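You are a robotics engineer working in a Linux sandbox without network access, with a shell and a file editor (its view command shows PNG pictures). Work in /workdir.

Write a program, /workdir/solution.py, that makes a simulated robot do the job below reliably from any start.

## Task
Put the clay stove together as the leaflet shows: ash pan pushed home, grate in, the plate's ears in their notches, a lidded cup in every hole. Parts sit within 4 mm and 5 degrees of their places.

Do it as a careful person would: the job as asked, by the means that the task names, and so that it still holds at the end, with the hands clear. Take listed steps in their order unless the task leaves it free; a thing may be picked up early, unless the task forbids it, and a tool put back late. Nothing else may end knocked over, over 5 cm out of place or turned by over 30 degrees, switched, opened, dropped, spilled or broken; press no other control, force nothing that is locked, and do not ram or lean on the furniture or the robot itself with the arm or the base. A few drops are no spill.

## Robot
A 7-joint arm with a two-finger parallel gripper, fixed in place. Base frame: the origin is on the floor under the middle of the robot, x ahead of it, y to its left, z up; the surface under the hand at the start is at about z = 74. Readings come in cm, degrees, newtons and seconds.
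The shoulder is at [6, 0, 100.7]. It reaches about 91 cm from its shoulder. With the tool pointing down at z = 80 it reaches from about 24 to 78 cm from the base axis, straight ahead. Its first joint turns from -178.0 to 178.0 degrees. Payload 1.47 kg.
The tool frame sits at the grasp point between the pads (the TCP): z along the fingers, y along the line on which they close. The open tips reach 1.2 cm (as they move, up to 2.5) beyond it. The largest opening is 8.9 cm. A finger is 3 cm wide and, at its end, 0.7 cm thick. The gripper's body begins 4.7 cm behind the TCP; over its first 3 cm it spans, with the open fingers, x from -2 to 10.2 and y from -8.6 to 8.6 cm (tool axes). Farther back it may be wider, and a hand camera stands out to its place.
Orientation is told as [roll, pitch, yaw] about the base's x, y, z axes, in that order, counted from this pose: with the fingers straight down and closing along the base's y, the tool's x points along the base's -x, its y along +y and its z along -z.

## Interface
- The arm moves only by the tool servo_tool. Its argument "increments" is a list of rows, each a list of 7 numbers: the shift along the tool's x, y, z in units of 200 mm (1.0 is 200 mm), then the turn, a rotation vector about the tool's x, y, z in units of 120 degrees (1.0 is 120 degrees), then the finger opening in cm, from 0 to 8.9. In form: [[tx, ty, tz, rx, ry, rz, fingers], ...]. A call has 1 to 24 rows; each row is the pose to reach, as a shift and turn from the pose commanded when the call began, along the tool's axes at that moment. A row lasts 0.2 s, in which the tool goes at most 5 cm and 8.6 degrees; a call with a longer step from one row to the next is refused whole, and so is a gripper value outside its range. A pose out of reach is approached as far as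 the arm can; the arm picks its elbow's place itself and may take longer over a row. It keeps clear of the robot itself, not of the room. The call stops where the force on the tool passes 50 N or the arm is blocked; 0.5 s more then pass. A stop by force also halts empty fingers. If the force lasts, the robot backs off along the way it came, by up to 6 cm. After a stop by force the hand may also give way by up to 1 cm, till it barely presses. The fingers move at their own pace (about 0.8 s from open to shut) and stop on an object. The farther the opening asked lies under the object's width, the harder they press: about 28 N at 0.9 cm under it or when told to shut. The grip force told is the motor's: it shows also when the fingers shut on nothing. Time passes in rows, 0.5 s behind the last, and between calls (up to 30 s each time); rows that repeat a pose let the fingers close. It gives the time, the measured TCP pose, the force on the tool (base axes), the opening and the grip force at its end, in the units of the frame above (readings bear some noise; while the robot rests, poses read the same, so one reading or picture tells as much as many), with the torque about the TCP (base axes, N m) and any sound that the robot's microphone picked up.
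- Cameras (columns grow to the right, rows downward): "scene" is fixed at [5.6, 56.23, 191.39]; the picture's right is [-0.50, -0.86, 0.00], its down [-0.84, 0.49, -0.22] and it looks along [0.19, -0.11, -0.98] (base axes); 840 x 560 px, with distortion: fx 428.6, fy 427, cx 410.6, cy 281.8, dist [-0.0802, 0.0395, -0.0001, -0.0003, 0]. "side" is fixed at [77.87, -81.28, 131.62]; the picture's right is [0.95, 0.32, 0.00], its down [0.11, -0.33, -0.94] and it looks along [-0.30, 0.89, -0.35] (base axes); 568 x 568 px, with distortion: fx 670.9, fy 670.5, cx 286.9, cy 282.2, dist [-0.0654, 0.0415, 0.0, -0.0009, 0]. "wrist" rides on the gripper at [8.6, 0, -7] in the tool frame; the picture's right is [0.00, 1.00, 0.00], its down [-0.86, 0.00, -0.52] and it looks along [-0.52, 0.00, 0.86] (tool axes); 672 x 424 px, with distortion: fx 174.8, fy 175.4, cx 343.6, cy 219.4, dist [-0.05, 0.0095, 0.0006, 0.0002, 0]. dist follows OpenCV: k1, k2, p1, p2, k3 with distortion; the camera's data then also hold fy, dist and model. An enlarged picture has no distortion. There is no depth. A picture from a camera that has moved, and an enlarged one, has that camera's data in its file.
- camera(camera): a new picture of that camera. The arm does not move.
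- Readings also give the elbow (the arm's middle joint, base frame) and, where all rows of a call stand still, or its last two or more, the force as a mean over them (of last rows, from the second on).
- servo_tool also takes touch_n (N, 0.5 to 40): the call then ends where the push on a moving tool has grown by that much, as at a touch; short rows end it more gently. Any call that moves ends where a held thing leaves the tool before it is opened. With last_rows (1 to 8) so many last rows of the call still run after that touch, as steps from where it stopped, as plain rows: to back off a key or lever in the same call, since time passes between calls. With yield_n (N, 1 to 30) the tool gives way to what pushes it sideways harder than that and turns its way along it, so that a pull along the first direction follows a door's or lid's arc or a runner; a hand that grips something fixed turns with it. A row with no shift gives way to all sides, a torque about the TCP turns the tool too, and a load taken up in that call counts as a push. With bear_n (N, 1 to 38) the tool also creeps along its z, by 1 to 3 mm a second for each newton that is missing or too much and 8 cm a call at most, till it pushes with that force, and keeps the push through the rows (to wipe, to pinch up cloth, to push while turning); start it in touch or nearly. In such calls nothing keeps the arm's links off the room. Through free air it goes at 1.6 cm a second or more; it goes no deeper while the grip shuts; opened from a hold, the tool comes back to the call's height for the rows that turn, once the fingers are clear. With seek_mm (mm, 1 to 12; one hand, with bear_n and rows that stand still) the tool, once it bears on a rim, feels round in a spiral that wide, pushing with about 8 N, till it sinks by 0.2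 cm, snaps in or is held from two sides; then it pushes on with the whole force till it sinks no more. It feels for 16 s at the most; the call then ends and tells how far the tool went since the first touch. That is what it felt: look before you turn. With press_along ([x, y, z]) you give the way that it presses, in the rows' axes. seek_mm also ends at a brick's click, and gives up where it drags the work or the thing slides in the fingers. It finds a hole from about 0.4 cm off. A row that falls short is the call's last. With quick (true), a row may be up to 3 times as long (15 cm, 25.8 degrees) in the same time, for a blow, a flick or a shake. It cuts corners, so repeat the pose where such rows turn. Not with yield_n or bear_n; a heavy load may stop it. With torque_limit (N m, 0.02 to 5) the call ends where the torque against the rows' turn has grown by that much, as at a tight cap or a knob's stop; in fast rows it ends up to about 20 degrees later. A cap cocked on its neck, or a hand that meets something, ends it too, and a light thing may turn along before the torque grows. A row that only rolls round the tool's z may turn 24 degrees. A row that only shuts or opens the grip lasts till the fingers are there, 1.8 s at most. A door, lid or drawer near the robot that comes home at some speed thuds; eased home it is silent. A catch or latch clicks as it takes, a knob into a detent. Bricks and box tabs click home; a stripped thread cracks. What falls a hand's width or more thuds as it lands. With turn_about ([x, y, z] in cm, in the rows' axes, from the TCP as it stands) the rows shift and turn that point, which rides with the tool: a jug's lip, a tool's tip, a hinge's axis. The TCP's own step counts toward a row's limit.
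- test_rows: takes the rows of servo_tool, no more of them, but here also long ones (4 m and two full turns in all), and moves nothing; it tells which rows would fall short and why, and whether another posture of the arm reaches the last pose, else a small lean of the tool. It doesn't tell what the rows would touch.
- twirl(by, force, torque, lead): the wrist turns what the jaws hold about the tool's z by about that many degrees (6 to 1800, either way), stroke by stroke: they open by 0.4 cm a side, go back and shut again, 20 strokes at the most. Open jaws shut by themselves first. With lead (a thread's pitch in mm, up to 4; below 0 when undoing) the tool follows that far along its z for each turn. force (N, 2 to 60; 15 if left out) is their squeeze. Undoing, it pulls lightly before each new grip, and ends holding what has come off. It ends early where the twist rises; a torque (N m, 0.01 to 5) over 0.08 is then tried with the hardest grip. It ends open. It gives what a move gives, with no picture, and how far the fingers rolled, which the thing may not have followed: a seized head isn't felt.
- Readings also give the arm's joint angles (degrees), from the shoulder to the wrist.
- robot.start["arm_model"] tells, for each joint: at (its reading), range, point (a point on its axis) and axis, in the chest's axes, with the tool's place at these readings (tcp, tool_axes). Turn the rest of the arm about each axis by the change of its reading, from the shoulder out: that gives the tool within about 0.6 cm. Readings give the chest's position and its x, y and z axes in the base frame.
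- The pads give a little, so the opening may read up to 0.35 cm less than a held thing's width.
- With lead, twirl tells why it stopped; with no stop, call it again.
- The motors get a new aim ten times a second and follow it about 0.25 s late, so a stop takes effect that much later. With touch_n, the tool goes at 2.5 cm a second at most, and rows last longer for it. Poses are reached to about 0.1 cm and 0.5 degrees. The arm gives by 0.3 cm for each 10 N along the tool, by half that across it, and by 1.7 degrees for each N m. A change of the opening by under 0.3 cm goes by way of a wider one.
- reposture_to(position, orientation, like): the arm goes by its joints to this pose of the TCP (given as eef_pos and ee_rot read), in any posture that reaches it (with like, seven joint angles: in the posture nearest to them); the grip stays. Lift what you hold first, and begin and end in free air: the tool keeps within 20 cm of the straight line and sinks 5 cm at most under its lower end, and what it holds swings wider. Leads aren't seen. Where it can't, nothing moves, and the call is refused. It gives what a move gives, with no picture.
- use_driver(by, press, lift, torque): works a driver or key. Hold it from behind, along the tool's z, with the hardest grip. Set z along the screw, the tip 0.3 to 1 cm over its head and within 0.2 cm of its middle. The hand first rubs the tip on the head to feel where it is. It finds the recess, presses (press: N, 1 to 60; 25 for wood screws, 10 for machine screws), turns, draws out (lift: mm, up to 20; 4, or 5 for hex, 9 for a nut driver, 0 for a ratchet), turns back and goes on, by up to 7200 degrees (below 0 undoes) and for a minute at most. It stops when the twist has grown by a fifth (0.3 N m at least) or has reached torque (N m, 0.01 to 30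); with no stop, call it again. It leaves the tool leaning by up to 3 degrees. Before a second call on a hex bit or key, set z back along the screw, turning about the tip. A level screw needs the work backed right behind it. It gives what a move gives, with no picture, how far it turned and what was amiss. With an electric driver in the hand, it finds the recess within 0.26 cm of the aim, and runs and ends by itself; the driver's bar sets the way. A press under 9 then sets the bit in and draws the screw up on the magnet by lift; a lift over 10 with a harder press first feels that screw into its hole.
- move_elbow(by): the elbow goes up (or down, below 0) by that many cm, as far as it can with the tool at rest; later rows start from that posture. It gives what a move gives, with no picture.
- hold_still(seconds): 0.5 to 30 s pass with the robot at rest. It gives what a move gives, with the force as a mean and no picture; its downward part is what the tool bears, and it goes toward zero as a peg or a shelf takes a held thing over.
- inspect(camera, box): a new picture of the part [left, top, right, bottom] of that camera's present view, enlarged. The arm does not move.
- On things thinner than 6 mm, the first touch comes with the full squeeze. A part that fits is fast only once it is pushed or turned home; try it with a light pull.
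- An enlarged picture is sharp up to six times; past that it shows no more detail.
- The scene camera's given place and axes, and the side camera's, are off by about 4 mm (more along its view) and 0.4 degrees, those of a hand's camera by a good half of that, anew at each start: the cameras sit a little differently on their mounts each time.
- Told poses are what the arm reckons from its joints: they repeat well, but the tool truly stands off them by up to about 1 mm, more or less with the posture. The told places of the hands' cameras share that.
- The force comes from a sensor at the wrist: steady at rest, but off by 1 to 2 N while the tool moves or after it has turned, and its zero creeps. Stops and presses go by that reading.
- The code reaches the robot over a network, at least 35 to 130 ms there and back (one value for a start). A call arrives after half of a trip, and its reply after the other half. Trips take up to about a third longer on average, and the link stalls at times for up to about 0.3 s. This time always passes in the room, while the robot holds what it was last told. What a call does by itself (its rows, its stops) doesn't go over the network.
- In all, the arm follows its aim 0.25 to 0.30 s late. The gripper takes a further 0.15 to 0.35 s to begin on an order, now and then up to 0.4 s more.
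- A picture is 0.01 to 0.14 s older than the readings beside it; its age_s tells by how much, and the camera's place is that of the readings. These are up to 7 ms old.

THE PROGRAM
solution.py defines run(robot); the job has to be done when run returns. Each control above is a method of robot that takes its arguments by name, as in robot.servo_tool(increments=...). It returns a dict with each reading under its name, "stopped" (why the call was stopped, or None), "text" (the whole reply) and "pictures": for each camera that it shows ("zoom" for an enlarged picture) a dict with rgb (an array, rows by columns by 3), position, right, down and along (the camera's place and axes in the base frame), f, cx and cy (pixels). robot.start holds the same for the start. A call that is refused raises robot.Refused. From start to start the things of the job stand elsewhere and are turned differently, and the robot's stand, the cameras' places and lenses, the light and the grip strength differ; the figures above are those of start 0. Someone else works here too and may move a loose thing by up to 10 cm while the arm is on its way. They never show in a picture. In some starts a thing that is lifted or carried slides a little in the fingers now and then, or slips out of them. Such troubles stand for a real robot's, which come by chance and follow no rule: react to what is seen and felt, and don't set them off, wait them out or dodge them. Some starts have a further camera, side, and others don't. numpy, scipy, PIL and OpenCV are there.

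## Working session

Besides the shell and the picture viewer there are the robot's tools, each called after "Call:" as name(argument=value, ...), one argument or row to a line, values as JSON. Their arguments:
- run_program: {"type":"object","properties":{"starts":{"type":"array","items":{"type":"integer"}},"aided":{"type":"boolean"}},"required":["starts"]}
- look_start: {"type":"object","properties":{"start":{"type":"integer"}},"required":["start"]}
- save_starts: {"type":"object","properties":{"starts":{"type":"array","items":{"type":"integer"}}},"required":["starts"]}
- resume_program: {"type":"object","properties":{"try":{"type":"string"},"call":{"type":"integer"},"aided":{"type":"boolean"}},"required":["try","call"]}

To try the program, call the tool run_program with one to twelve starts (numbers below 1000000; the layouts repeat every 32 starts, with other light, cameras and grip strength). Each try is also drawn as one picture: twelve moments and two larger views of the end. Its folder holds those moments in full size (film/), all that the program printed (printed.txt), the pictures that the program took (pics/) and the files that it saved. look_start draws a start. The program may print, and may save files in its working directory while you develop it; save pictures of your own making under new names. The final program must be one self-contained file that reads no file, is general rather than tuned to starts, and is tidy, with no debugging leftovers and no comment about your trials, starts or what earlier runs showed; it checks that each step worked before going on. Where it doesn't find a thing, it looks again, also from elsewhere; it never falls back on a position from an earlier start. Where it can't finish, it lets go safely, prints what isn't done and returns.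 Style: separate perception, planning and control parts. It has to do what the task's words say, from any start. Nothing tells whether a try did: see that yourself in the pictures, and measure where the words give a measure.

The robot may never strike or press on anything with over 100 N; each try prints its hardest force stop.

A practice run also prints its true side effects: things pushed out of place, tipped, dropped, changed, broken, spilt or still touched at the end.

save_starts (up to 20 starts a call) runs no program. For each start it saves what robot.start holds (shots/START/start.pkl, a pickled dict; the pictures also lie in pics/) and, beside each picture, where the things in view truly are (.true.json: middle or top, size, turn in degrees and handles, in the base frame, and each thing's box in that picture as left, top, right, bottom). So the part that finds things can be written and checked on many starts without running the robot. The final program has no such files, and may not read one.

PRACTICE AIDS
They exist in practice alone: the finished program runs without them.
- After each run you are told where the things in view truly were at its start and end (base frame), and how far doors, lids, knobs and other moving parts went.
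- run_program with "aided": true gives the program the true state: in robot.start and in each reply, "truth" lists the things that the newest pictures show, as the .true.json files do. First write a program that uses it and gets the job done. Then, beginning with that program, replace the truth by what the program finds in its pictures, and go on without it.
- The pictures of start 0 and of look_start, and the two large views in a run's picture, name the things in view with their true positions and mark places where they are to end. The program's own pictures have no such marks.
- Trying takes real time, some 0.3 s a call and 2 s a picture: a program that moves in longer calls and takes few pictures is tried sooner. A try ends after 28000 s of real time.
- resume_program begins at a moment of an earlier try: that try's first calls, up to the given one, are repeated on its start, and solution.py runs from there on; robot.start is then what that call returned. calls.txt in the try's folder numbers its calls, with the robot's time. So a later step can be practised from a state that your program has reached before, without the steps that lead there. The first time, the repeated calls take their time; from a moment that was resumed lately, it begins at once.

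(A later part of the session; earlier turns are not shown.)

View /workdir/view/m.jpg

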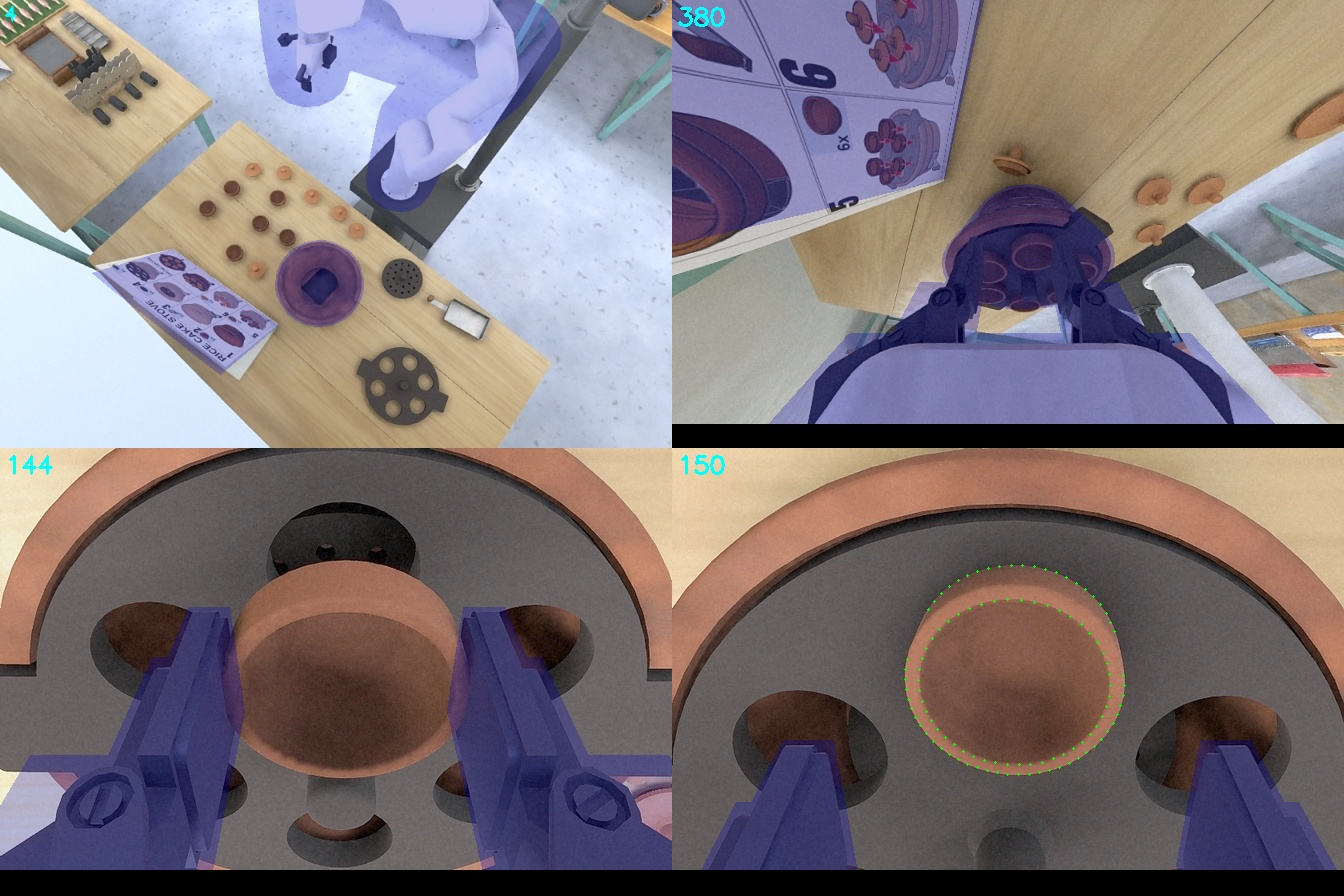

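```bash
cd /workdir; ls; wc -l src/*.py dev/*.py; cat src/a_model.py
```

```text
dev
pics
runs
shots
solution.py
src
start0
view
   351 src/a_model.py
   483 src/b_perception.py
   237 src/c_planning.py
   290 src/d_control.py
   250 src/e_job.py
    56 dev/base.py
    28 dev/col.py
    13 dev/drop.py
     7 dev/ed.py
    21 dev/layouts.py
    32 dev/lib.py
   102 dev/meas.py
    17 dev/meas2.py
     8 dev/meas3.py
    13 dev/montage.py
    11 dev/rectall.py
    27 dev/sum.py
    47 dev/t_dims.py
    43 dev/t_edges.py
    34 dev/t_plan.py
    10 dev/t_seated.py
    13 dev/t_sil.py
    19 dev/t_survey.py
   110 dev/wrap.py
  2222 total
"""Puts the clay stove together: ash pan, grate, mould plate, six cups, six lids.

Lengths are in cm and angles in degrees; poses are 4 x 4 matrices in the base frame.
The file has five parts: shapes, perception, planning, control and the job itself.
"""
from dataclasses import dataclass
from functools import lru_cache, partial
from itertools import product

import cv2
import numpy as np
from scipy import ndimage
from scipy.optimize import differential_evolution, least_squares
from scipy.spatial.transform import Rotation, Slerp

# ======================================================================================
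# Shapes: poses, the hand and the parts
# ======================================================================================

TABLE_Z = 74.0
SHOULDER = np.array([6.0, 0.0, 100.7])
FINGERS_DOWN = np.diag([-1.0, 1.0, -1.0])
inverse = np.linalg.inv


class Setback(Exception):
    """A step did not work out and has to be taken up again."""


def frame(position=(0, 0, 0), turn=(0, 0, 0)):
    """The pose with this position and this rotation vector."""
    pose = np.eye(4)
    pose[:3, :3] = cv2.Rodrigues(np.radians(np.array(turn, float)))[0]
    pose[:3, 3] = position
    return pose


def upright(x, y, z, yaw=0.0):
    return frame((x, y, z), (0, 0, yaw))


def raised(pose, height):
    return frame((0, 0, height)) @ pose


def moved(pose, points):
    return np.asarray(points, float) @ pose[:3, :3].T + pose[:3, 3]


def unit(vectors):
    return vectors / np.linalg.norm(vectors, axis=-1, keepdims=True)


def bearing(vector):
    return np.degrees(np.arctan2(vector[1], vector[0]))


def wrapped(angle, period=360.0):
    return (angle + period / 2) % period - period / 2


def yaw_of(pose):
    return bearing(pose[:2, 0])


def tilt_of(pose):
    return np.degrees(np.arccos(np.clip(pose[2, 2], -1, 1)))


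def apart(pose, other):
    """The level distance between two poses."""
    return np.linalg.norm(pose[:2, 3] - other[:2, 3])


def ring(radius, z, count=16, centre=(0, 0), span=(0, 360)):
    angles = np.radians(span[0] + (span[1] - span[0]) * (np.arange(count) + 0.5) / count)
    return np.c_[centre[0] + radius * np.cos(angles), centre[1] + radius * np.sin(angles),
                 np.full(count, float(z))]


def lattice(xs, ys, zs):
    return np.stack(np.meshgrid(xs, ys, zs, indexing="ij"), -1).reshape(-1, 3).astype(float)


def level_grid(centre, reach, step):
    """A square of points round a centre and at its height."""
    shifts = np.arange(-reach, reach + step / 2, step)
    return (lattice(shifts, shifts, [0]) + centre).reshape(len(shifts), -1, 3)


def box_points(box, spacing, margin=0.0):
    return lattice(*(np.linspace(low - margin, high + margin, int((high - low) / spacing) + 2)
                     for low, high in box))


def lathed(*profile, centre=(0, 0)):
    """Points of a round body with these (radius, height) corners."""
    return np.vstack([ring(radius, z, int(12 + 3 * radius), centre) for radius, z in profile])


# ---- The hand ----

WIDEST = 8.9


def hand_pose(position, heading, lean=0.0, roll=0.0):
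    """The tool with its camera toward `heading`; a lean above 0 lifts the camera's side."""
    pose = frame(position)
    pose[:3, :3] = Rotation.from_euler(
        "ZYX", [heading + 180, lean, roll], degrees=True).as_matrix() @ FINGERS_DOWN
    return pose


def hand_angles(pose):
    """The heading, lean and roll of a tool pose."""
    return Rotation.from_matrix(pose[:3, :3] @ FINGERS_DOWN).as_euler("ZYX", degrees=True) - [180, 0, 0]


def tip_depth(opening):
    """How far the finger tips reach beyond the TCP: they swing on links 5.5 cm long."""
    return np.sqrt(5.5 ** 2 - (opening / 2 - 0.9) ** 2) - 3.0


def finger_boxes(opening):
    """The fingers and their links as (x, y, z) ranges in the tool frame."""
    pad, tip = opening / 2, tip_depth(opening)
    finger = [((-1.55, 1.55), (pad, pad + 0.75), (tip - 5.6, tip)),
              ((-0.9, 0.9), (pad + 0.7, pad + 1.4), (tip - 5.6, tip - 0.9)),
              ((-1.7, 1.7), (pad + 0.3, pad + 2.2), (-4.7, tip - 4.0)),
              ((-0.8, 0.8), (3.0, 5.4 + 0.36 * opening), (-8.5, tip - 6.0))]
    return finger + [(x, (-y[1], -y[0]), z) for x, y, z in finger]


PALM_BOX = ((-2.8, 2.8), (-5.3, 5.3), (-8.2, -4.6))
UPPER_HAND_BOXES = [((-3.8, 3.8), (-5.3, 5.3), (-24.0, -8.2)),
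                    ((-5.9, -3.0), (-2.3, 2.3), (-12.4, -8.2)),
                    ((3.0, 8.0), (-0.6, 0.6), (-13.0, -8.5)),
                    ((7.3, 10.9), (-1.4, 1.4), (-10.0, -6.3))]


@lru_cache
def hand_points(opening):
    """Points that fill the hand, in the tool frame."""
    return np.vstack([box_points(box, 1.6) for box in finger_boxes(opening)]
                     + [box_points(box, 3.5) for box in [PALM_BOX] + UPPER_HAND_BOXES])


# ---- Edges that pictures show ----

# Two ways in which redness, yellowness and brightness may rise from outside an edge to inside.
CLAY_EDGE = ((1.0, 0.0, 0.0), (1.0, 0.0, 0.0))
LID_EDGE = ((0.8, 0.5, 0.0), (0.0, 0.5, 0.2))
IRON_EDGE = ((-0.5, -0.5, -0.1), (0.0, 0.0, -0.3))
STEEL_EDGE = ((-0.7, -0.7, 0.0), (-0.4, -0.4, 0.2))
LIT_EDGE = ((0.5, 0.0, 0.7), (0.5, 0.0, 0.7))
TOP_EDGE = ((0.0, 0.3, 0.7), (0.0, 0.0, 0.6))
HOLE_EDGE = ((-0.5, -0.5, 0.3), (0.0, 0.0, 0.5))

# An edge is part of the outline on the side near the camera, on the far side, or always.
NEAR, FAR, ALWAYS = 1, -1, 0
EDGE = np.dtype([("point", float, 3), ("tangent", float, 3), ("side", int), ("cue", float, (2, 3))])


def edge(points, side, cue):
    """An edge through these points; seen from above, the part lies to its left."""
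    samples = np.zeros(len(points), EDGE)
    samples["point"], samples["side"], samples["cue"] = points, side, cue
    samples["tangent"] = unit(np.gradient(points, axis=0, edge_order=2))
    return samples


def wall(points, bottom, top, cue):
    """The two edges of an upright wall that stands on these points."""
    return np.r_[edge(points + [0, 0, bottom], NEAR, cue), edge(points + [0, 0, top], FAR, cue)]


def line(start, end, z=0.0, count=12):
    return np.linspace((*start, z), (*end, z), count)


def twice(edges):
    """These edges and their copy half a turn round."""
    copy = edges.copy()
    copy["point"] *= [-1, -1, 1]
    copy["tangent"] *= [-1, -1, 1]
    return np.r_[edges, copy]


# ---- The parts; each has its origin under its middle ----

WOOD, CLAY, BLACK, GREY = 1, 2, 4, 8
ANY = WOOD | CLAY | BLACK | GREY


@dataclass(frozen=True)
class Grip:
    point: tuple      # the lowest point between the pads, in the part's frame
    width: float      # the part's width there
    opening: float    # the opening with which the fingers come and go


@dataclass(eq=False)
class Kind:
    name: str
    colours: list                     # (points, the materials that a picture shows there)
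    count: int = 1
    period: int = 0                   # the turn after which it looks the same; 0 if it is round
    material: int = CLAY
    solids: list = None               # the corners of the convex bodies that make it up
    columns: list = None              # (x, y, radius, height): they enclose it as an obstacle
    edges: np.ndarray = None
    seated_edges: np.ndarray = None   # the edges that show once it is in the stove
    grip: Grip = None

    @property
    def corners(self):
        return np.vstack(self.solids)

    @property
    def middle(self):
        """The middle of its main body."""
        return self.solids[0].mean(0)

    @property
    def radius(self):
        return np.linalg.norm(self.corners[:, :2], axis=1).max()


@dataclass(eq=False)
class Part:
    kind: Kind
    pose: np.ndarray
    seated: bool = False
    astray: bool = False    # it is not known to stand upright on the table
    tries: int = 0


# The stove's door faces along its -y; its notches lie on its x axis.
STOVE_RADIUS, STOVE_HEIGHT = 11.9, 10.6
SILL_Z, GRATE_Z, PLATE_Z = 0.6, 5.0, 9.75
CHAMBER_BACK = 4.2
RIM_EDGES = twice(np.r_[edge(ring(11.87, 10.47, 60, span=(16, 164)), ALWAYS, CLAY_EDGE),
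                        edge(ring(11.85, PLATE_Z, 8, span=(-9, 9)), ALWAYS, CLAY_EDGE)])
NOTCH_EDGES = twice(np.r_[edge(line((10.5, 2.8), (11.35, 2.8), 10.55, 8), ALWAYS, LIT_EDGE),
                          edge(line((11.35, -2.8), (10.5, -2.8), 10.55, 8), ALWAYS, LIT_EDGE)])
CHAMBER_EDGES = np.r_[edge(line((-3.87, -2.5), (-3.87, 2.8), 3.38, 24), ALWAYS, CLAY_EDGE),
                      edge(line((-3.0, 4.18), (3.0, 4.18), 3.38, 24), ALWAYS, CLAY_EDGE),
                      edge(line((3.87, 2.8), (3.87, -2.5), 3.38, 24), ALWAYS, CLAY_EDGE)]
CHAMBER_COLOURS = [(np.r_[lattice([-3.5, 3.5], range(-3, 4), [3.4]), lattice(range(-3, 4), [3.8], [3.4])],
                    ANY - CLAY),
                   (lattice(np.linspace(-2, 2, 9), [-4.5, -4.8], [3.4]), ANY - CLAY),
                   (np.r_[lattice([-4.3, 4.3], range(-3, 4), [3.4]), lattice(range(-3, 4), [4.6], [3.4])],
                    CLAY)]
STOVE = Kind("stove",
             colours=[(np.r_[ring(11.2, 10.4, 32), ring(8.0, 7.5)], CLAY),
                      (ring(12.7, 10.4, 32), ANY - CLAY), (ring(1.5, 3.4, 8), ANY - CLAY)],
             columns=[(0, 0, 9.0, GRATE_Z)] + [(x, y, 2.2, z) for x, y, z in ring(9.8, STOVE_HEIGHT, 24)],
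             edges=np.r_[RIM_EDGES, NOTCH_EDGES, CHAMBER_EDGES])

# The pan's tray lies toward its +y, its knob toward its -y.
PAN_NOSE, PAN_KNOB = 9.7, -8.7
PAN_PUSH = Grip((0, PAN_KNOB - 2.3, 0.7), 1.0, 1.0)    # the fingers' edges cradle the knob from behind
HANDLE_EDGES = np.r_[edge(line((0.8, -7.0), (0.8, -3.5), 0.23), ALWAYS, STEEL_EDGE),
                     edge(line((-0.8, -3.5), (-0.8, -7.0), 0.23), ALWAYS, STEEL_EDGE),
                     edge(line((-3.2, -2.7), (3.2, -2.7), 2.15, 24), ALWAYS, STEEL_EDGE),
                     edge(ring(0.9, 2.9, 24, (0, PAN_KNOB)), FAR, CLAY_EDGE)]
PAN = Kind("ash pan", period=360, material=ANY - WOOD,
           colours=[(lattice([0, -2, 2], [3.5, -0.5, 1.5, 5.5, 7.5], [1.0]), GREY),
                    (np.r_[lattice([-3, 3], range(-2, 10, 2), [1.2]),
                           lattice([-1.5, 0, 1.5], [-2, 9], [1.2])], GREY | BLACK),
                    (np.r_[lattice([-4.8, 4.8], range(-2, 10, 2), [1.2]),
                           lattice([-3, -2, 2, 3], [-4, 10.8], [1.2])], WOOD | CLAY),
                    (lattice([-0.3, 0.3], [-4.5, -5.5, -6.5], [0.3]), ANY - WOOD),
                    (ring(0.4, 2.0, 6, (0, PAN_KNOB)), CLAY)],
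           solids=[box_points(((-3.7, 3.7), (-2.7, PAN_NOSE), (0, 2.15)), 3.0),
                   box_points(((-0.8, 0.8), (PAN_KNOB, -2.7), (0, 0.25)), 3.0),
                   lathed((0.9, 0), (0.9, 3.2), centre=(0, PAN_KNOB))],
           columns=([(x, y, 2.3, 2.2) for x in (-1.8, 1.8) for y in (-0.8, 2.1, 4.9, 7.8)]
                    + [(0, -5, 2.0, 0.3), (0, PAN_KNOB, 1.2, 3.2)]),
           edges=np.r_[edge(line((3.7, -2.2), (3.7, 9.2), 2.15, 30), ALWAYS, STEEL_EDGE),
                       edge(line((3.2, 9.7), (-3.2, 9.7), 2.15, 24), ALWAYS, STEEL_EDGE),
                       edge(line((-3.7, 9.2), (-3.7, -2.2), 2.15, 30), ALWAYS, STEEL_EDGE),
                       HANDLE_EDGES],
           seated_edges=HANDLE_EDGES, grip=Grip((0, -0.1, 0.4), 7.4, WIDEST))

GRATE = Kind("grate", material=BLACK | GREY,
             colours=[(np.r_[ring(2.2, 1.0, 8), ring(5.7, 0.7, 24)], BLACK),
                      (ring(7.2, 0.5, 24), ANY - BLACK)],
             solids=[lathed((6.3, 0), (6.3, 1.0)), lathed((0.9, 1.0), (0.9, 3.4))],
             columns=[(0, 0, 6.3, 1.0), (0, 0, 1.2, 3.4)],
             edges=wall(ring(6.3, 0, 90), 0.05, 0.97, IRON_EDGE),
             seated_edges=edge(ring(6.3, 0.98, 90), ALWAYS, HOLE_EDGE), grip=Grip((0, 0, 1.45), 1.8, 4.5))

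# The plate's ears lie on its x axis.
PLATE_THICKNESS = 1.12
HOLES = ring(6.8, 0, 6)[:, :2]
EAR_EDGES = twice(np.r_[wall(line((10.8, -2.5), (12.6, -2.5), count=8), 0, 1.1, IRON_EDGE),
                        wall(line((13.11, -2.0), (13.11, 2.0), count=10), 0, 1.1, IRON_EDGE),
                        wall(line((12.6, 2.5), (10.8, 2.5), count=8), 0, 1.1, IRON_EDGE)])
PLATE = Kind("mould plate", period=180, material=BLACK | GREY,
             colours=[(np.r_[ring(2.5, 1.1, 6), ring(9.8, 0.8, 18), ring(6.8, 1.1, 6, span=(30, 390))], BLACK),
                      (np.vstack([ring(1.2, 0.6, 4, hole) for hole in HOLES]), ANY - BLACK),
                      (lattice([-12.4, -11.4, 11.4, 12.4], [-1.8, 1.8], [0.8]), BLACK),
                      (np.r_[ring(11.5, 0.6, 10, span=(15, 165)), ring(11.5, 0.6, 10, span=(195, 345))],
                       ANY - BLACK)],
             solids=[lathed((10.5, 0), (10.5, PLATE_THICKNESS)), lathed((1.1, 1.0), (1.1, 4.4)),
                     box_points(((-13.1, 13.1), (-2.5, 2.5), (0, PLATE_THICKNESS)), 6.0)],
             columns=[(0, 0, 10.5, 1.1), (0, 0, 1.3, 4.4), (11, 0, 3.3, 1.1), (-11, 0, 3.3, 1.1)],
             edges=np.concatenate(
                 [twice(wall(ring(10.5, 0, 40, span=(18, 162)), 0, PLATE_THICKNESS, IRON_EDGE)), EAR_EDGES]
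                 + [wall(ring(2.24, 0, 24, hole, (360, 0)), 0, PLATE_THICKNESS, IRON_EDGE) for hole in HOLES]),
             seated_edges=np.concatenate(
                 [twice(edge(ring(10.48, PLATE_THICKNESS, 40, span=(18, 162)), ALWAYS, TOP_EDGE)), EAR_EDGES]
                 + [edge(ring(2.26, PLATE_THICKNESS, 24, hole, (360, 0)), FAR, HOLE_EDGE) for hole in HOLES]),
             grip=Grip((0, 0, 1.7), 2.2, 5.0))

CUP_HEIGHT = 2.4
CUP_IN_PLATE, LID_ON_CUP = 0.17, 1.76     # how far each lies above the part that bears it
MOUTH_EDGES = edge(ring(2.34, 2.39, 48, span=(360, 0)), ALWAYS, LIT_EDGE)
CUP_EDGES = np.r_[wall(ring(2.68, 0, 60), 1.03, 2.36, CLAY_EDGE), MOUTH_EDGES]
CUP = Kind("cup", count=6,
           colours=[(np.r_[ring(0.8, 1.7, 4), ring(2.2, 1.7)], CLAY), (ring(3.6, 1.7), ANY - CLAY)],
           solids=[lathed((2.7, 1.0), (2.7, CUP_HEIGHT)), lathed((1.7, 0), (2.15, 1.0))],
           columns=[(0, 0, 2.7, CUP_HEIGHT)],
           edges=CUP_EDGES, seated_edges=CUP_EDGES, grip=Grip((0, 0, 1.3), 5.4, 6.8))

LID = Kind("lid", count=6,
           colours=[(np.r_[ring(1.3, 1.2, 6), ring(2.1, 0.9)], CLAY), (ring(3.4, 0.9), ANY - CLAY)],
           solids=[lathed((2.65, 0.65), (2.65, 0.97)), lathed((1.9, 0), (2.2, 0.65), (2.6, 1.0), (0.9, 1.45)),
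                   lathed((0.75, 1.4), (0.75, 3.35))],
           columns=[(0, 0, 2.65, 1.5), (0, 0, 1.0, 3.4)],
           edges=wall(ring(2.64, 0, 72), 0.65, 0.97, LID_EDGE),
           seated_edges=edge(ring(2.655, 0.98, 72), ALWAYS, TOP_EDGE), grip=Grip((0, 0, 1.9), 1.5, 3.4))


def on_leaflet(across, up):
    """Points of the leaflet's face, which leans back toward its +y."""
    return moved(frame(turn=(55, 0, 0)), lattice(across, up, [0]))


LEAFLET_CORNERS = on_leaflet([-21, 21], [0, 29.7])
LEAFLET = Kind("leaflet", period=360,
               colours=[(np.r_[on_leaflet([0, -20.2, -10.1, 10.1, 20.2], [1.5, 6, 11, 16, 21]),
                               on_leaflet([-15, -5, 5, 15], [0.7])], GREY),
                        (on_leaflet([-16.5, -13.5, -6.5, -3.5, 3.5, 6.5, 13.5, 16.5], [5, 17]), ANY - GREY),
                        (lattice(range(-20, 21, 5), [-1.0], [0]), WOOD),
                        (on_leaflet([-22.3, 22.3], [1, 4, 7]), WOOD)])

SMALL_KINDS = (CUP, LID)
LOOSE_KINDS = (PAN, GRATE, PLATE, *SMALL_KINDS)
```

```bash
cd /workdir; sed -n 1,420p src/b_perception.py
```

```text
# ======================================================================================
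# Perception
# ======================================================================================


class Lens:
    """A camera's place and optics; `fix` corrects the place that the robot tells."""

    def __init__(self, picture, fix):
        self.told = frame(picture["position"])
        self.told[:3, :3] = np.stack([picture[axis] for axis in ("right", "down", "along")], 1)
        self.pose = self.told @ fix
        self.focal = np.array([picture["f"], picture.get("fy", picture["f"])])
        self.centre = np.array([picture["cx"], picture["cy"]])
        self.distortion = picture.get("dist", np.zeros(5))
        self.size = np.array(picture["rgb"].shape[1::-1])

    def pixels(self, points):
        """Where points given in the camera's own frame lie in the picture."""
        k1, k2, p1, p2, k3 = self.distortion
        depth = np.maximum(points[..., 2], 0.01)
        x, y = points[..., 0] / depth, points[..., 1] / depth
        r2 = x * x + y * y
        gain = 1 + r2 * (k1 + r2 * (k2 + r2 * k3))
        bent = np.stack([x * gain + 2 * p1 * x * y + p2 * (r2 + 2 * x * x),
                         y * gain + p1 * (r2 + 2 * y * y) + 2 * p2 * x * y], -1)
        bent /= np.maximum(1, np.abs(bent).max(-1, keepdims=True) / 10)
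        return bent * self.focal + self.centre

    def project(self, points):
        return self.pixels(moved(inverse(self.pose), points))


def hues(rgb):
    """The redness, yellowness and brightness of colours."""
    return np.log(np.maximum(rgb, 1)) @ np.float32([[1, 0, 0], [-1, 1, 1], [0, -1, 0]])


class View(Lens):
    """A picture, and which of its pixels nothing known hides."""

    def __init__(self, picture, fix):
        super().__init__(picture, fix)
        self.image = cv2.GaussianBlur(np.asarray(picture["rgb"], np.float32), (0, 0), 0.8) + 8
        self.colour = hues(self.image)
        self.clear = np.ones(self.size[::-1], np.uint8)
        self.tool = None
        self._materials = None

    def covered_by(self, points):
        """The pixels that the convex body spanned by these points covers."""
        corners = cv2.convexHull(self.project(points).round().astype(np.int32))
        return cv2.fillConvexPoly(np.zeros_like(self.clear), corners, 1) > 0

    def hide(self, points):
        self.clear[self.covered_by(points)] = 0

    def read(self, image, pixels):
        """An image's values at these pixels; 0 outside it."""
        index = pixels.round().astype(int)
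        inside = ((index >= 0) & (index < self.size)).all(-1)
        index[~inside] = 0
        values = image[index[..., 1], index[..., 0]]
        values[~inside] = 0
        return values

    def materials(self, points):
        """The material that shows at each point, judged against the colour of the table's wood."""
        if self._materials is None:
            red, yellow, _ = cv2.split(self.colour)
            woody = (red > 0.04) & (red < 0.34) & (yellow > 0.18) & (yellow > red - 0.04) & (self.clear > 0)
            wood = np.median(self.colour[woody] if woody.any() else self.colour.reshape(-1, 3), axis=0)
            red, yellow, bright = cv2.split(self.colour - wood)
            self._materials = np.select(
                [red > 0.13, (bright < -0.5) & (yellow < -0.1), red + yellow < -0.27],
                [CLAY, BLACK, GREY], WOOD).astype(np.uint8)
        return self.read(self._materials * self.clear, self.project(points))


# ---- Finding things by their colours ----


def colour_match(view, colours, places):
    """How well a view agrees with a thing at each place (x, y, z, yaw), from 0 to 1."""
    yaws = np.radians(places[:, 3:])
    cos, sin = np.cos(yaws), np.sin(yaws)
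    total = np.zeros(len(places))
    for points, wanted in colours:
        x, y, z = points.T
        seen = view.materials(places[:, None, :3]
                              + np.stack([cos * x - sin * y, sin * x + cos * y, z + 0 * cos], -1))
        total += ((seen & wanted) > 0).sum(1) / np.maximum((seen > 0).sum(1), 0.6 * len(points))
    return total / len(colours)


def best_place(view, kind, place, step):
    """Refines a place: the middle of the places around it that match best."""
    for scale in (1.0, 0.4):
        shifts = np.linspace(-step, step, 7) * scale
        turns = np.linspace(-9, 9, 7) * scale if kind.period else [0]
        places = place + np.insert(lattice(shifts, shifts, turns), 2, 0, axis=1)
        scores = colour_match(view, kind.colours, places)
        place = places[scores > scores.max() - 0.01].mean(0)
    return place, scores.max()


def spot(view, kind, centre, reach, least=0.84):
    """The poses, best first, at which a view shows things of a kind within reach of a point."""
    step = 0.8 if kind in SMALL_KINDS else 1.5
    points = level_grid((*centre[:2], TABLE_Z), reach, step).reshape(-1, 3)
    sight = view.pose[:3, 3] - points
    points = points[(sight[:, 2] > 0.52 * np.linalg.norm(sight, axis=1))]
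    nearest, wanted = min(((point, wanted) for group, wanted in kind.colours for point in group),
                          key=lambda sample: np.hypot(*sample[0][:2]))
    around = view.materials(points[:, None] + ring(np.hypot(*nearest[:2]), nearest[2], 6))
    points = points[(around & wanted).any(1)]
    if kind is LEAFLET:
        points = points[(view.materials(points[:, None] + ring(1.5, 0, 6)) == WOOD).any(1)]
    if not len(points):
        return []
    batches = [np.c_[points, np.full(len(points), yaw)] for yaw in np.arange(0, kind.period or 1, 10)]
    places = np.vstack(batches)
    scores = np.concatenate([colour_match(view, kind.colours, batch) for batch in batches])
    found = []
    for _ in range(3 * kind.count + 3):
        if scores.max() < least - 0.2:
            break
        seed = places[scores.argmax()]
        scores[np.linalg.norm(places[:, :2] - seed[:2], axis=1) < 3.5] = 0
        found.append(best_place(view, kind, seed, step))
    poses = []
    for place, score in sorted(found, key=lambda find: -find[1]):
        if score >= least and all(apart(upright(*place), pose) > 4 for pose in poses):
            poses.append(upright(*place))
    if kind in SMALL_KINDS:
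        poses = [pose for pose in poses if is_lid_coloured(view, pose) == (kind is LID)]
    return poses[:kind.count]


def is_lid_coloured(view, pose):
    """Lids are of a paler and yellower clay than cups."""
    def colour(points, material):
        colours = view.read(view.colour, view.project(points))
        shown = view.materials(points) == material
        return np.median(colours[shown] if shown.any() else colours, axis=0)

    inside, outside = colour(moved(pose, ring(1.5, 1.5, 24)), CLAY), colour(moved(pose, ring(3.9, 1.0, 24)), WOOD)
    return (inside - outside) @ [0, 1, 0.4] > -0.16


def wood_around(view, pose):
    """Points of the bare wooden surface on which a thing stands."""
    points = level_grid(pose[:3, 3], 110, 1.0)
    labels = ndimage.label(ndimage.binary_opening(view.materials(points) == WOOD, np.ones((3, 3))))[0]
    near = labels[(labels > 0) & (np.linalg.norm(points - pose[:3, 3], axis=2) < 24)]
    return points[np.isin(labels, near)]


def patches(view, kind, centre, reach):
    """The middles, largest first, of patches that may be parts of a kind lying at a centre's height."""
    step = 0.3
    points = level_grid(centre, reach, step)
    labels, count = ndimage.label(ndimage.binary_opening(view.materials(points) & kind.material, np.ones((4, 4))))
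    sizes = np.bincount(labels.ravel()) * (step / kind.radius) ** 2
    return [points[labels == label].mean(0) for label in np.argsort(-sizes) if label and 0.4 < sizes[label] < 7]


# ---- Finding how a fallen part lies ----


def fit_silhouette(views, kind, centre, heights):
    """The pose near a point that best explains a part's silhouettes, and the share of them it explains.

    The part's lowest point lies between the two `heights`.
    """
    step, slack = kind.radius / 25, 2 + kind.radius / 3
    points = level_grid(centre, 2 * kind.radius + slack, step)
    votes = [np.where(seen & kind.material, 1.0, -1.0 * (seen > 0))
             for seen in (view.materials(points) for view in views)]
    corners, middle = kind.corners, kind.middle

    def pose_for(values):
        x, y, bottom, tilt, direction, yaw = values
        pose = upright(x, y, 0, direction) @ frame(turn=(0, tilt, 0)) @ upright(0, 0, 0, yaw - direction)
        pose = pose @ frame(-middle)
        return raised(pose, bottom - moved(pose, corners)[:, 2].min())

    def votes_under(pose):
        for view, vote in zip(views, votes):
            eye, shadow = view.pose[:3, 3], np.zeros(vote.shape, np.uint8)
            for solid in kind.solids:
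                rays = moved(pose, solid) - eye
                cells = (eye + rays * (centre[2] - eye[2]) / rays[:, 2:] - points[0, 0]) / step
                cv2.fillConvexPoly(shadow, cv2.convexHull(np.int32(cells[:, 1::-1].round())), 1)
            yield vote[shadow > 0]

    bounds = [(centre[0] - slack, centre[0] + slack), (centre[1] - slack, centre[1] + slack), heights]
    fits = [differential_evolution(lambda values: -sum(vote.sum() for vote in votes_under(pose_for(values))),
                                   bounds + [tilts, (0, 400), (0, kind.period)],
                                   popsize=10, maxiter=50, tol=0.003, polish=False, seed=0)
            for tilts in ([(0, 60), (60, 120), (120, 180)] if kind in SMALL_KINDS else [(0, 15), (0, 50)])]
    pose = pose_for(min(fits, key=lambda fit: fit.fun).x)
    under = np.concatenate(list(votes_under(pose)))
    return pose, (under > 0).sum() / max((under != 0).sum(), 0.35 * len(under), 1)


def right_way_round(views, pose):
    """A cup has nearly the same silhouettes either way up; whether its mouth shows decides."""
    flipped = pose @ frame(CUP.middle, (180, 0, 0)) @ frame(-CUP.middle)
    mouth_up, mouth_down = sorted((pose, flipped), key=tilt_of)
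    if tilt_of(mouth_up) > 50:
        return pose
    mouth_up = measure(views, CUP_EDGES, mouth_up, UNSETTLED)[0]
    return mouth_up if measure(views, MOUTH_EDGES, mouth_up, [0.03] * 6, 0.15)[1] > 0.5 else mouth_down


# ---- Measuring poses by their edges ----


def fall_along(profiles):
    return ndimage.correlate1d(profiles, [0.25, 0.4, 0.35, 0, -0.35, -0.4, -0.25], axis=1)


def steepest_near(profiles, peaks):
    """For each profile of colours: where the change that shows at its peak is steepest."""
    rows = np.arange(len(peaks))
    fall = fall_along(profiles)[rows[:, None], peaks[:, None] + np.arange(-5, 6)]
    slope = np.einsum("nsc,nc->ns", fall, fall[:, 5])
    best = 1 + slope[:, 1:-1].argmax(1)
    before, top, after = (slope[rows, best + k] for k in (-1, 0, 1))
    return peaks + best - 5 + np.clip(0.5 * (before - after) / (before - 2 * top + after - 1e-6), -0.5, 0.5)


def find_edges(view, edges, pose, reach):
    """Seeks the edges of a part at `pose`, in the camera's frame, up to `reach` to either side.

    Gives the points whose edge was found, the normals of the planes through the camera in which
    these edges lie, and the number of points that ought to be in sight.
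    """
    points, tangents = moved(pose, edges["point"]), edges["tangent"] @ pose[:3, :3].T
    outward = np.cross(tangents, pose[:3, 2])
    facing = -(outward * unit(points)).sum(1)
    across = unit(np.cross(tangents, points))
    across *= np.sign((across * outward).sum(1))[:, None]
    ends = points[:, None] + across[:, None] * np.array([-0.1, 0, 0.1])[:, None]
    shown = (((edges["side"] == ALWAYS) | (edges["side"] * facing > 0.03))
             & view.read(view.clear, view.pixels(ends)).all(1))
    if not shown.any():
        return np.zeros((0, 3)), np.zeros((0, 3)), 0
    edges, points, tangents, across = edges[shown], points[shown], tangents[shown], across[shown]

    step = np.maximum(reach / 12, 0.7 * points[:, 2] / view.focal[0])
    offsets = step[:, None] * np.arange(-20, 21)
    profile, clear = 0, True
    for along in (-0.08, -0.04, 0, 0.04, 0.08):
        pixels = view.pixels((points + along * tangents)[:, None] + offsets[..., None] * across[:, None])
        profile = profile + cv2.remap(view.image, pixels.astype(np.float32), None, cv2.INTER_LINEAR) / 5
        clear = clear & (view.read(view.clear, pixels) > 0)
    strength = np.einsum("nsc,nkc->nsk", fall_along(hues(profile)), edges["cue"]).max(2)
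    is_peak = ((strength >= ndimage.maximum_filter1d(strength, 3, axis=1)) & (strength > 0.06)
               & ndimage.minimum_filter1d(clear, 7, axis=1) & (np.abs(offsets) <= reach + 1.5 * step[:, None]))
    rows = np.flatnonzero(is_peak.any(1))
    peaks = np.where(is_peak, strength / (1 + 0.5 * (offsets / reach) ** 2), 0)[rows].argmax(1)
    offset = offsets[rows, 0] + step[rows] * steepest_near(profile[rows], peaks)
    seen = points[rows] + offset[:, None] * across[rows]
    return edges["point"][rows], unit(np.cross(seen, tangents[rows])), len(edges)


def fit_edges(views, edges, poses_for, spread, reach):
    """Finds the numbers for which the edges, at `poses_for(numbers)`, agree best with the views.

    `poses_for` gives a pose in each camera's frame; `spread` is the likely size of each number.
    Gives the numbers and the share of the edge points in sight that agree with them.
    """
    spread = np.array(spread, float)
    scaled = np.zeros(len(spread))

    def misses(values):
        return np.concatenate([(moved(pose, points) * normals).sum(1)
                               for pose, (points, normals, _) in zip(poses_for(values * spread), found)])

    def residuals(values):
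        miss = misses(values)
        return np.r_[miss / np.sqrt(1 + (3 * miss / reach) ** 2) / 0.06, values]

    for reach in np.geomspace(reach, 0.12, 4):
        found = [find_edges(view, edges, pose, reach) for view, pose in zip(views, poses_for(scaled * spread))]
        scaled = least_squares(residuals, scaled, method="lm", xtol=1e-4, ftol=1e-4).x
    in_sight = max(sum(count for _, _, count in found), 20)
    return scaled * spread, (np.abs(misses(scaled)) < 0.07).sum() / in_sight


STANDING = (1.0, 1.0, 0.01, 0.05, 0.05, 5.0)
SLIDING = (0.4, 0.6, 0.1, 1.5, 0.05, 2.0)
UNSETTLED = (0.5, 0.5, 0.3, 4.0, 4.0, 3.0)


def measure(views, edges, guess, spread=STANDING, reach=0.5, pivot=None):
    """The pose of a part near `guess`, and the share of its edges that bear it out.

    `spread` is the likely shift and turn in the axes of `pivot`, or else of the part.
    """
    pivot = guess if pivot is None else pivot
    befores, after = [inverse(view.pose) @ pivot for view in views], inverse(pivot) @ guess
    change, share = fit_edges(views, edges, lambda v: [before @ frame(v[:3], v[3:]) @ after for before in befores],
                              spread, reach)
    return pivot @ frame(change[:3], change[3:]) @ after, share


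def measure_empty_stove(view, guess):
    """The stove's pose in a view from above; its dark ash chamber tells where the door is."""
    centre = measure([view], RIM_EDGES, guess, reach=1.0)[0][:3, 3]
    places = np.array([[*centre, yaw] for yaw in range(0, 360, 2)])
    scores = ndimage.uniform_filter1d(colour_match(view, CHAMBER_COLOURS, places), 9, mode="wrap")
    return measure([view], STOVE.edges, upright(*places[scores.argmax()]))


def calibrate(views, stove):
    """From several wrist views of the stove: the camera's correction, the stove's pose, the agreement."""
    def poses_for(v):
        return [inverse(view.told @ frame(v[:3], v[3:6])) @ stove @ upright(v[6], v[7], 0, v[8])
                for view in views]

    v, share = fit_edges(views, STOVE.edges, poses_for, [0.15, 0.15, 0.25, 0.25, 0.25, 0.25, 1, 1, 3], 0.7)
    return frame(v[:3], v[3:6]), stove @ upright(v[6], v[7], 0, v[8]), share


def measure_held(view, kind, hold):
    """The pose of a held part in the tool's frame; between the pads it can slide and swing."""
    pads = view.tool @ frame((0, 0, tip_depth(kind.grip.width) - 0.7))
    spread = (0.3, 0.05, 0.3, 0.5, 4.0, 0.5 if kind is PAN else 3.0)
    fits = []
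    for swing, sink, slide in product((0, -10, 10), (0, 0.7), (0, -0.7, 0.7)):
        guess = pads @ frame((slide, 0, sink), (0, swing, 0)) @ inverse(pads) @ view.tool @ hold
        fits.append(measure([view], kind.edges, guess, spread, 0.5, pads))
        if fits[-1][1] > 0.6:
            break
    pose, share = max(fits, key=lambda fit: fit[1])
    return inverse(view.tool) @ pose, share


class Eyes:
    """Takes pictures with the scene camera and the wrist camera."""

    def __init__(self, robot, arm):
        self.robot, self.arm = robot, arm
        self.scene_fix, self.wrist_fix = np.eye(4), np.eye(4)
        self.wrist_lens = Lens(self._picture("wrist"), self.wrist_fix)
        self.scene_lens = Lens(self._picture("scene"), self.scene_fix)
        self.scene_position = self.scene_lens.told[:3, 3]
        self.mount = inverse(arm.pose) @ self.wrist_lens.told

    def correct(self, wrist_fix, scene_offset):
        """Takes the wrist camera's true mounting, and how far off the scene camera sees things."""
        self.wrist_fix = wrist_fix
        self.scene_fix[:3, 3] += scene_offset @ self.scene_lens.told[:3, :3]

    def _picture(self, camera):
        return self.robot.camera(camera=camera)["pictures"][camera]

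    def _without_hand(self, picture):
        view = View(picture, self.wrist_fix)
        view.tool = view.told @ inverse(self.mount)
        for box in finger_boxes(self.arm.opening) + [PALM_BOX]:
            view.hide(moved(view.tool, box_points(box, 3.0, margin=0.08)))
        return view

    def scene(self):
        view = View(self._picture("scene"), self.scene_fix)
        joints = [SHOULDER - [0, 0, 20], SHOULDER, self.arm.elbow, *moved(self.arm.pose, [(0, 0, -25), (2, 0, -5)])]
        for ends in zip(joints, joints[1:]):
            view.hide(np.vstack([end + ring(11, z) for end in ends for z in (-7, 7)]))
        return view

    def wrist(self):
        return self._without_hand(self._picture("wrist"))

    def close_up(self, points):
        """An enlarged wrist picture that takes in these points."""
        lens = self.wrist_lens
        pixels = lens.pixels(moved(inverse(self.arm.pose @ self.mount), points))
        low = np.clip(pixels.min(0) - 12, 0, lens.size - 60)
        high = np.clip(pixels.max(0) + 12, low + 59, lens.size - 1)
        reply = self.robot.inspect(camera="wrist", box=[int(v) for v in (*low, *high)])
        return self._without_hand(reply["pictures"]["zoom"])


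class World:
    """What is known of the table and of the things on it."""

    def __init__(self, centre):
        self.centre = centre
        self.stove = None
        self.leaflet = None
        self.table = np.zeros((0, 2), np.float32)
        self.parts = []

    def of(self, kind, seated=None):
        return [part for part in self.parts if part.kind is kind and seated in (None, part.seated)]

    def standing(self):
        """The parts that stand upright on the table."""
        return [part for part in self.parts if not (part.seated or part.astray)]

    def lacks(self, kind):
        return len(self.of(kind)) < kind.count

    def is_complete(self):
        return not (self.stove is None or self.leaflet is None or any(map(self.lacks, LOOSE_KINDS)))

    def inside_table(self, points):
        """How far each point lies from the table's nearest edge; below 0 beyond it."""
        sides = unit(np.roll(self.table, -1, axis=0) - self.table)
        offsets = points[..., None, :2] - self.table
        return (sides[:, 0] * offsets[..., 1] - sides[:, 1] * offsets[..., 0]).min(-1)

    def survey(self, view):
        """Takes in a wide view: the stove, the leaflet, the table and the loose parts."""
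        if self.stove is None:
```

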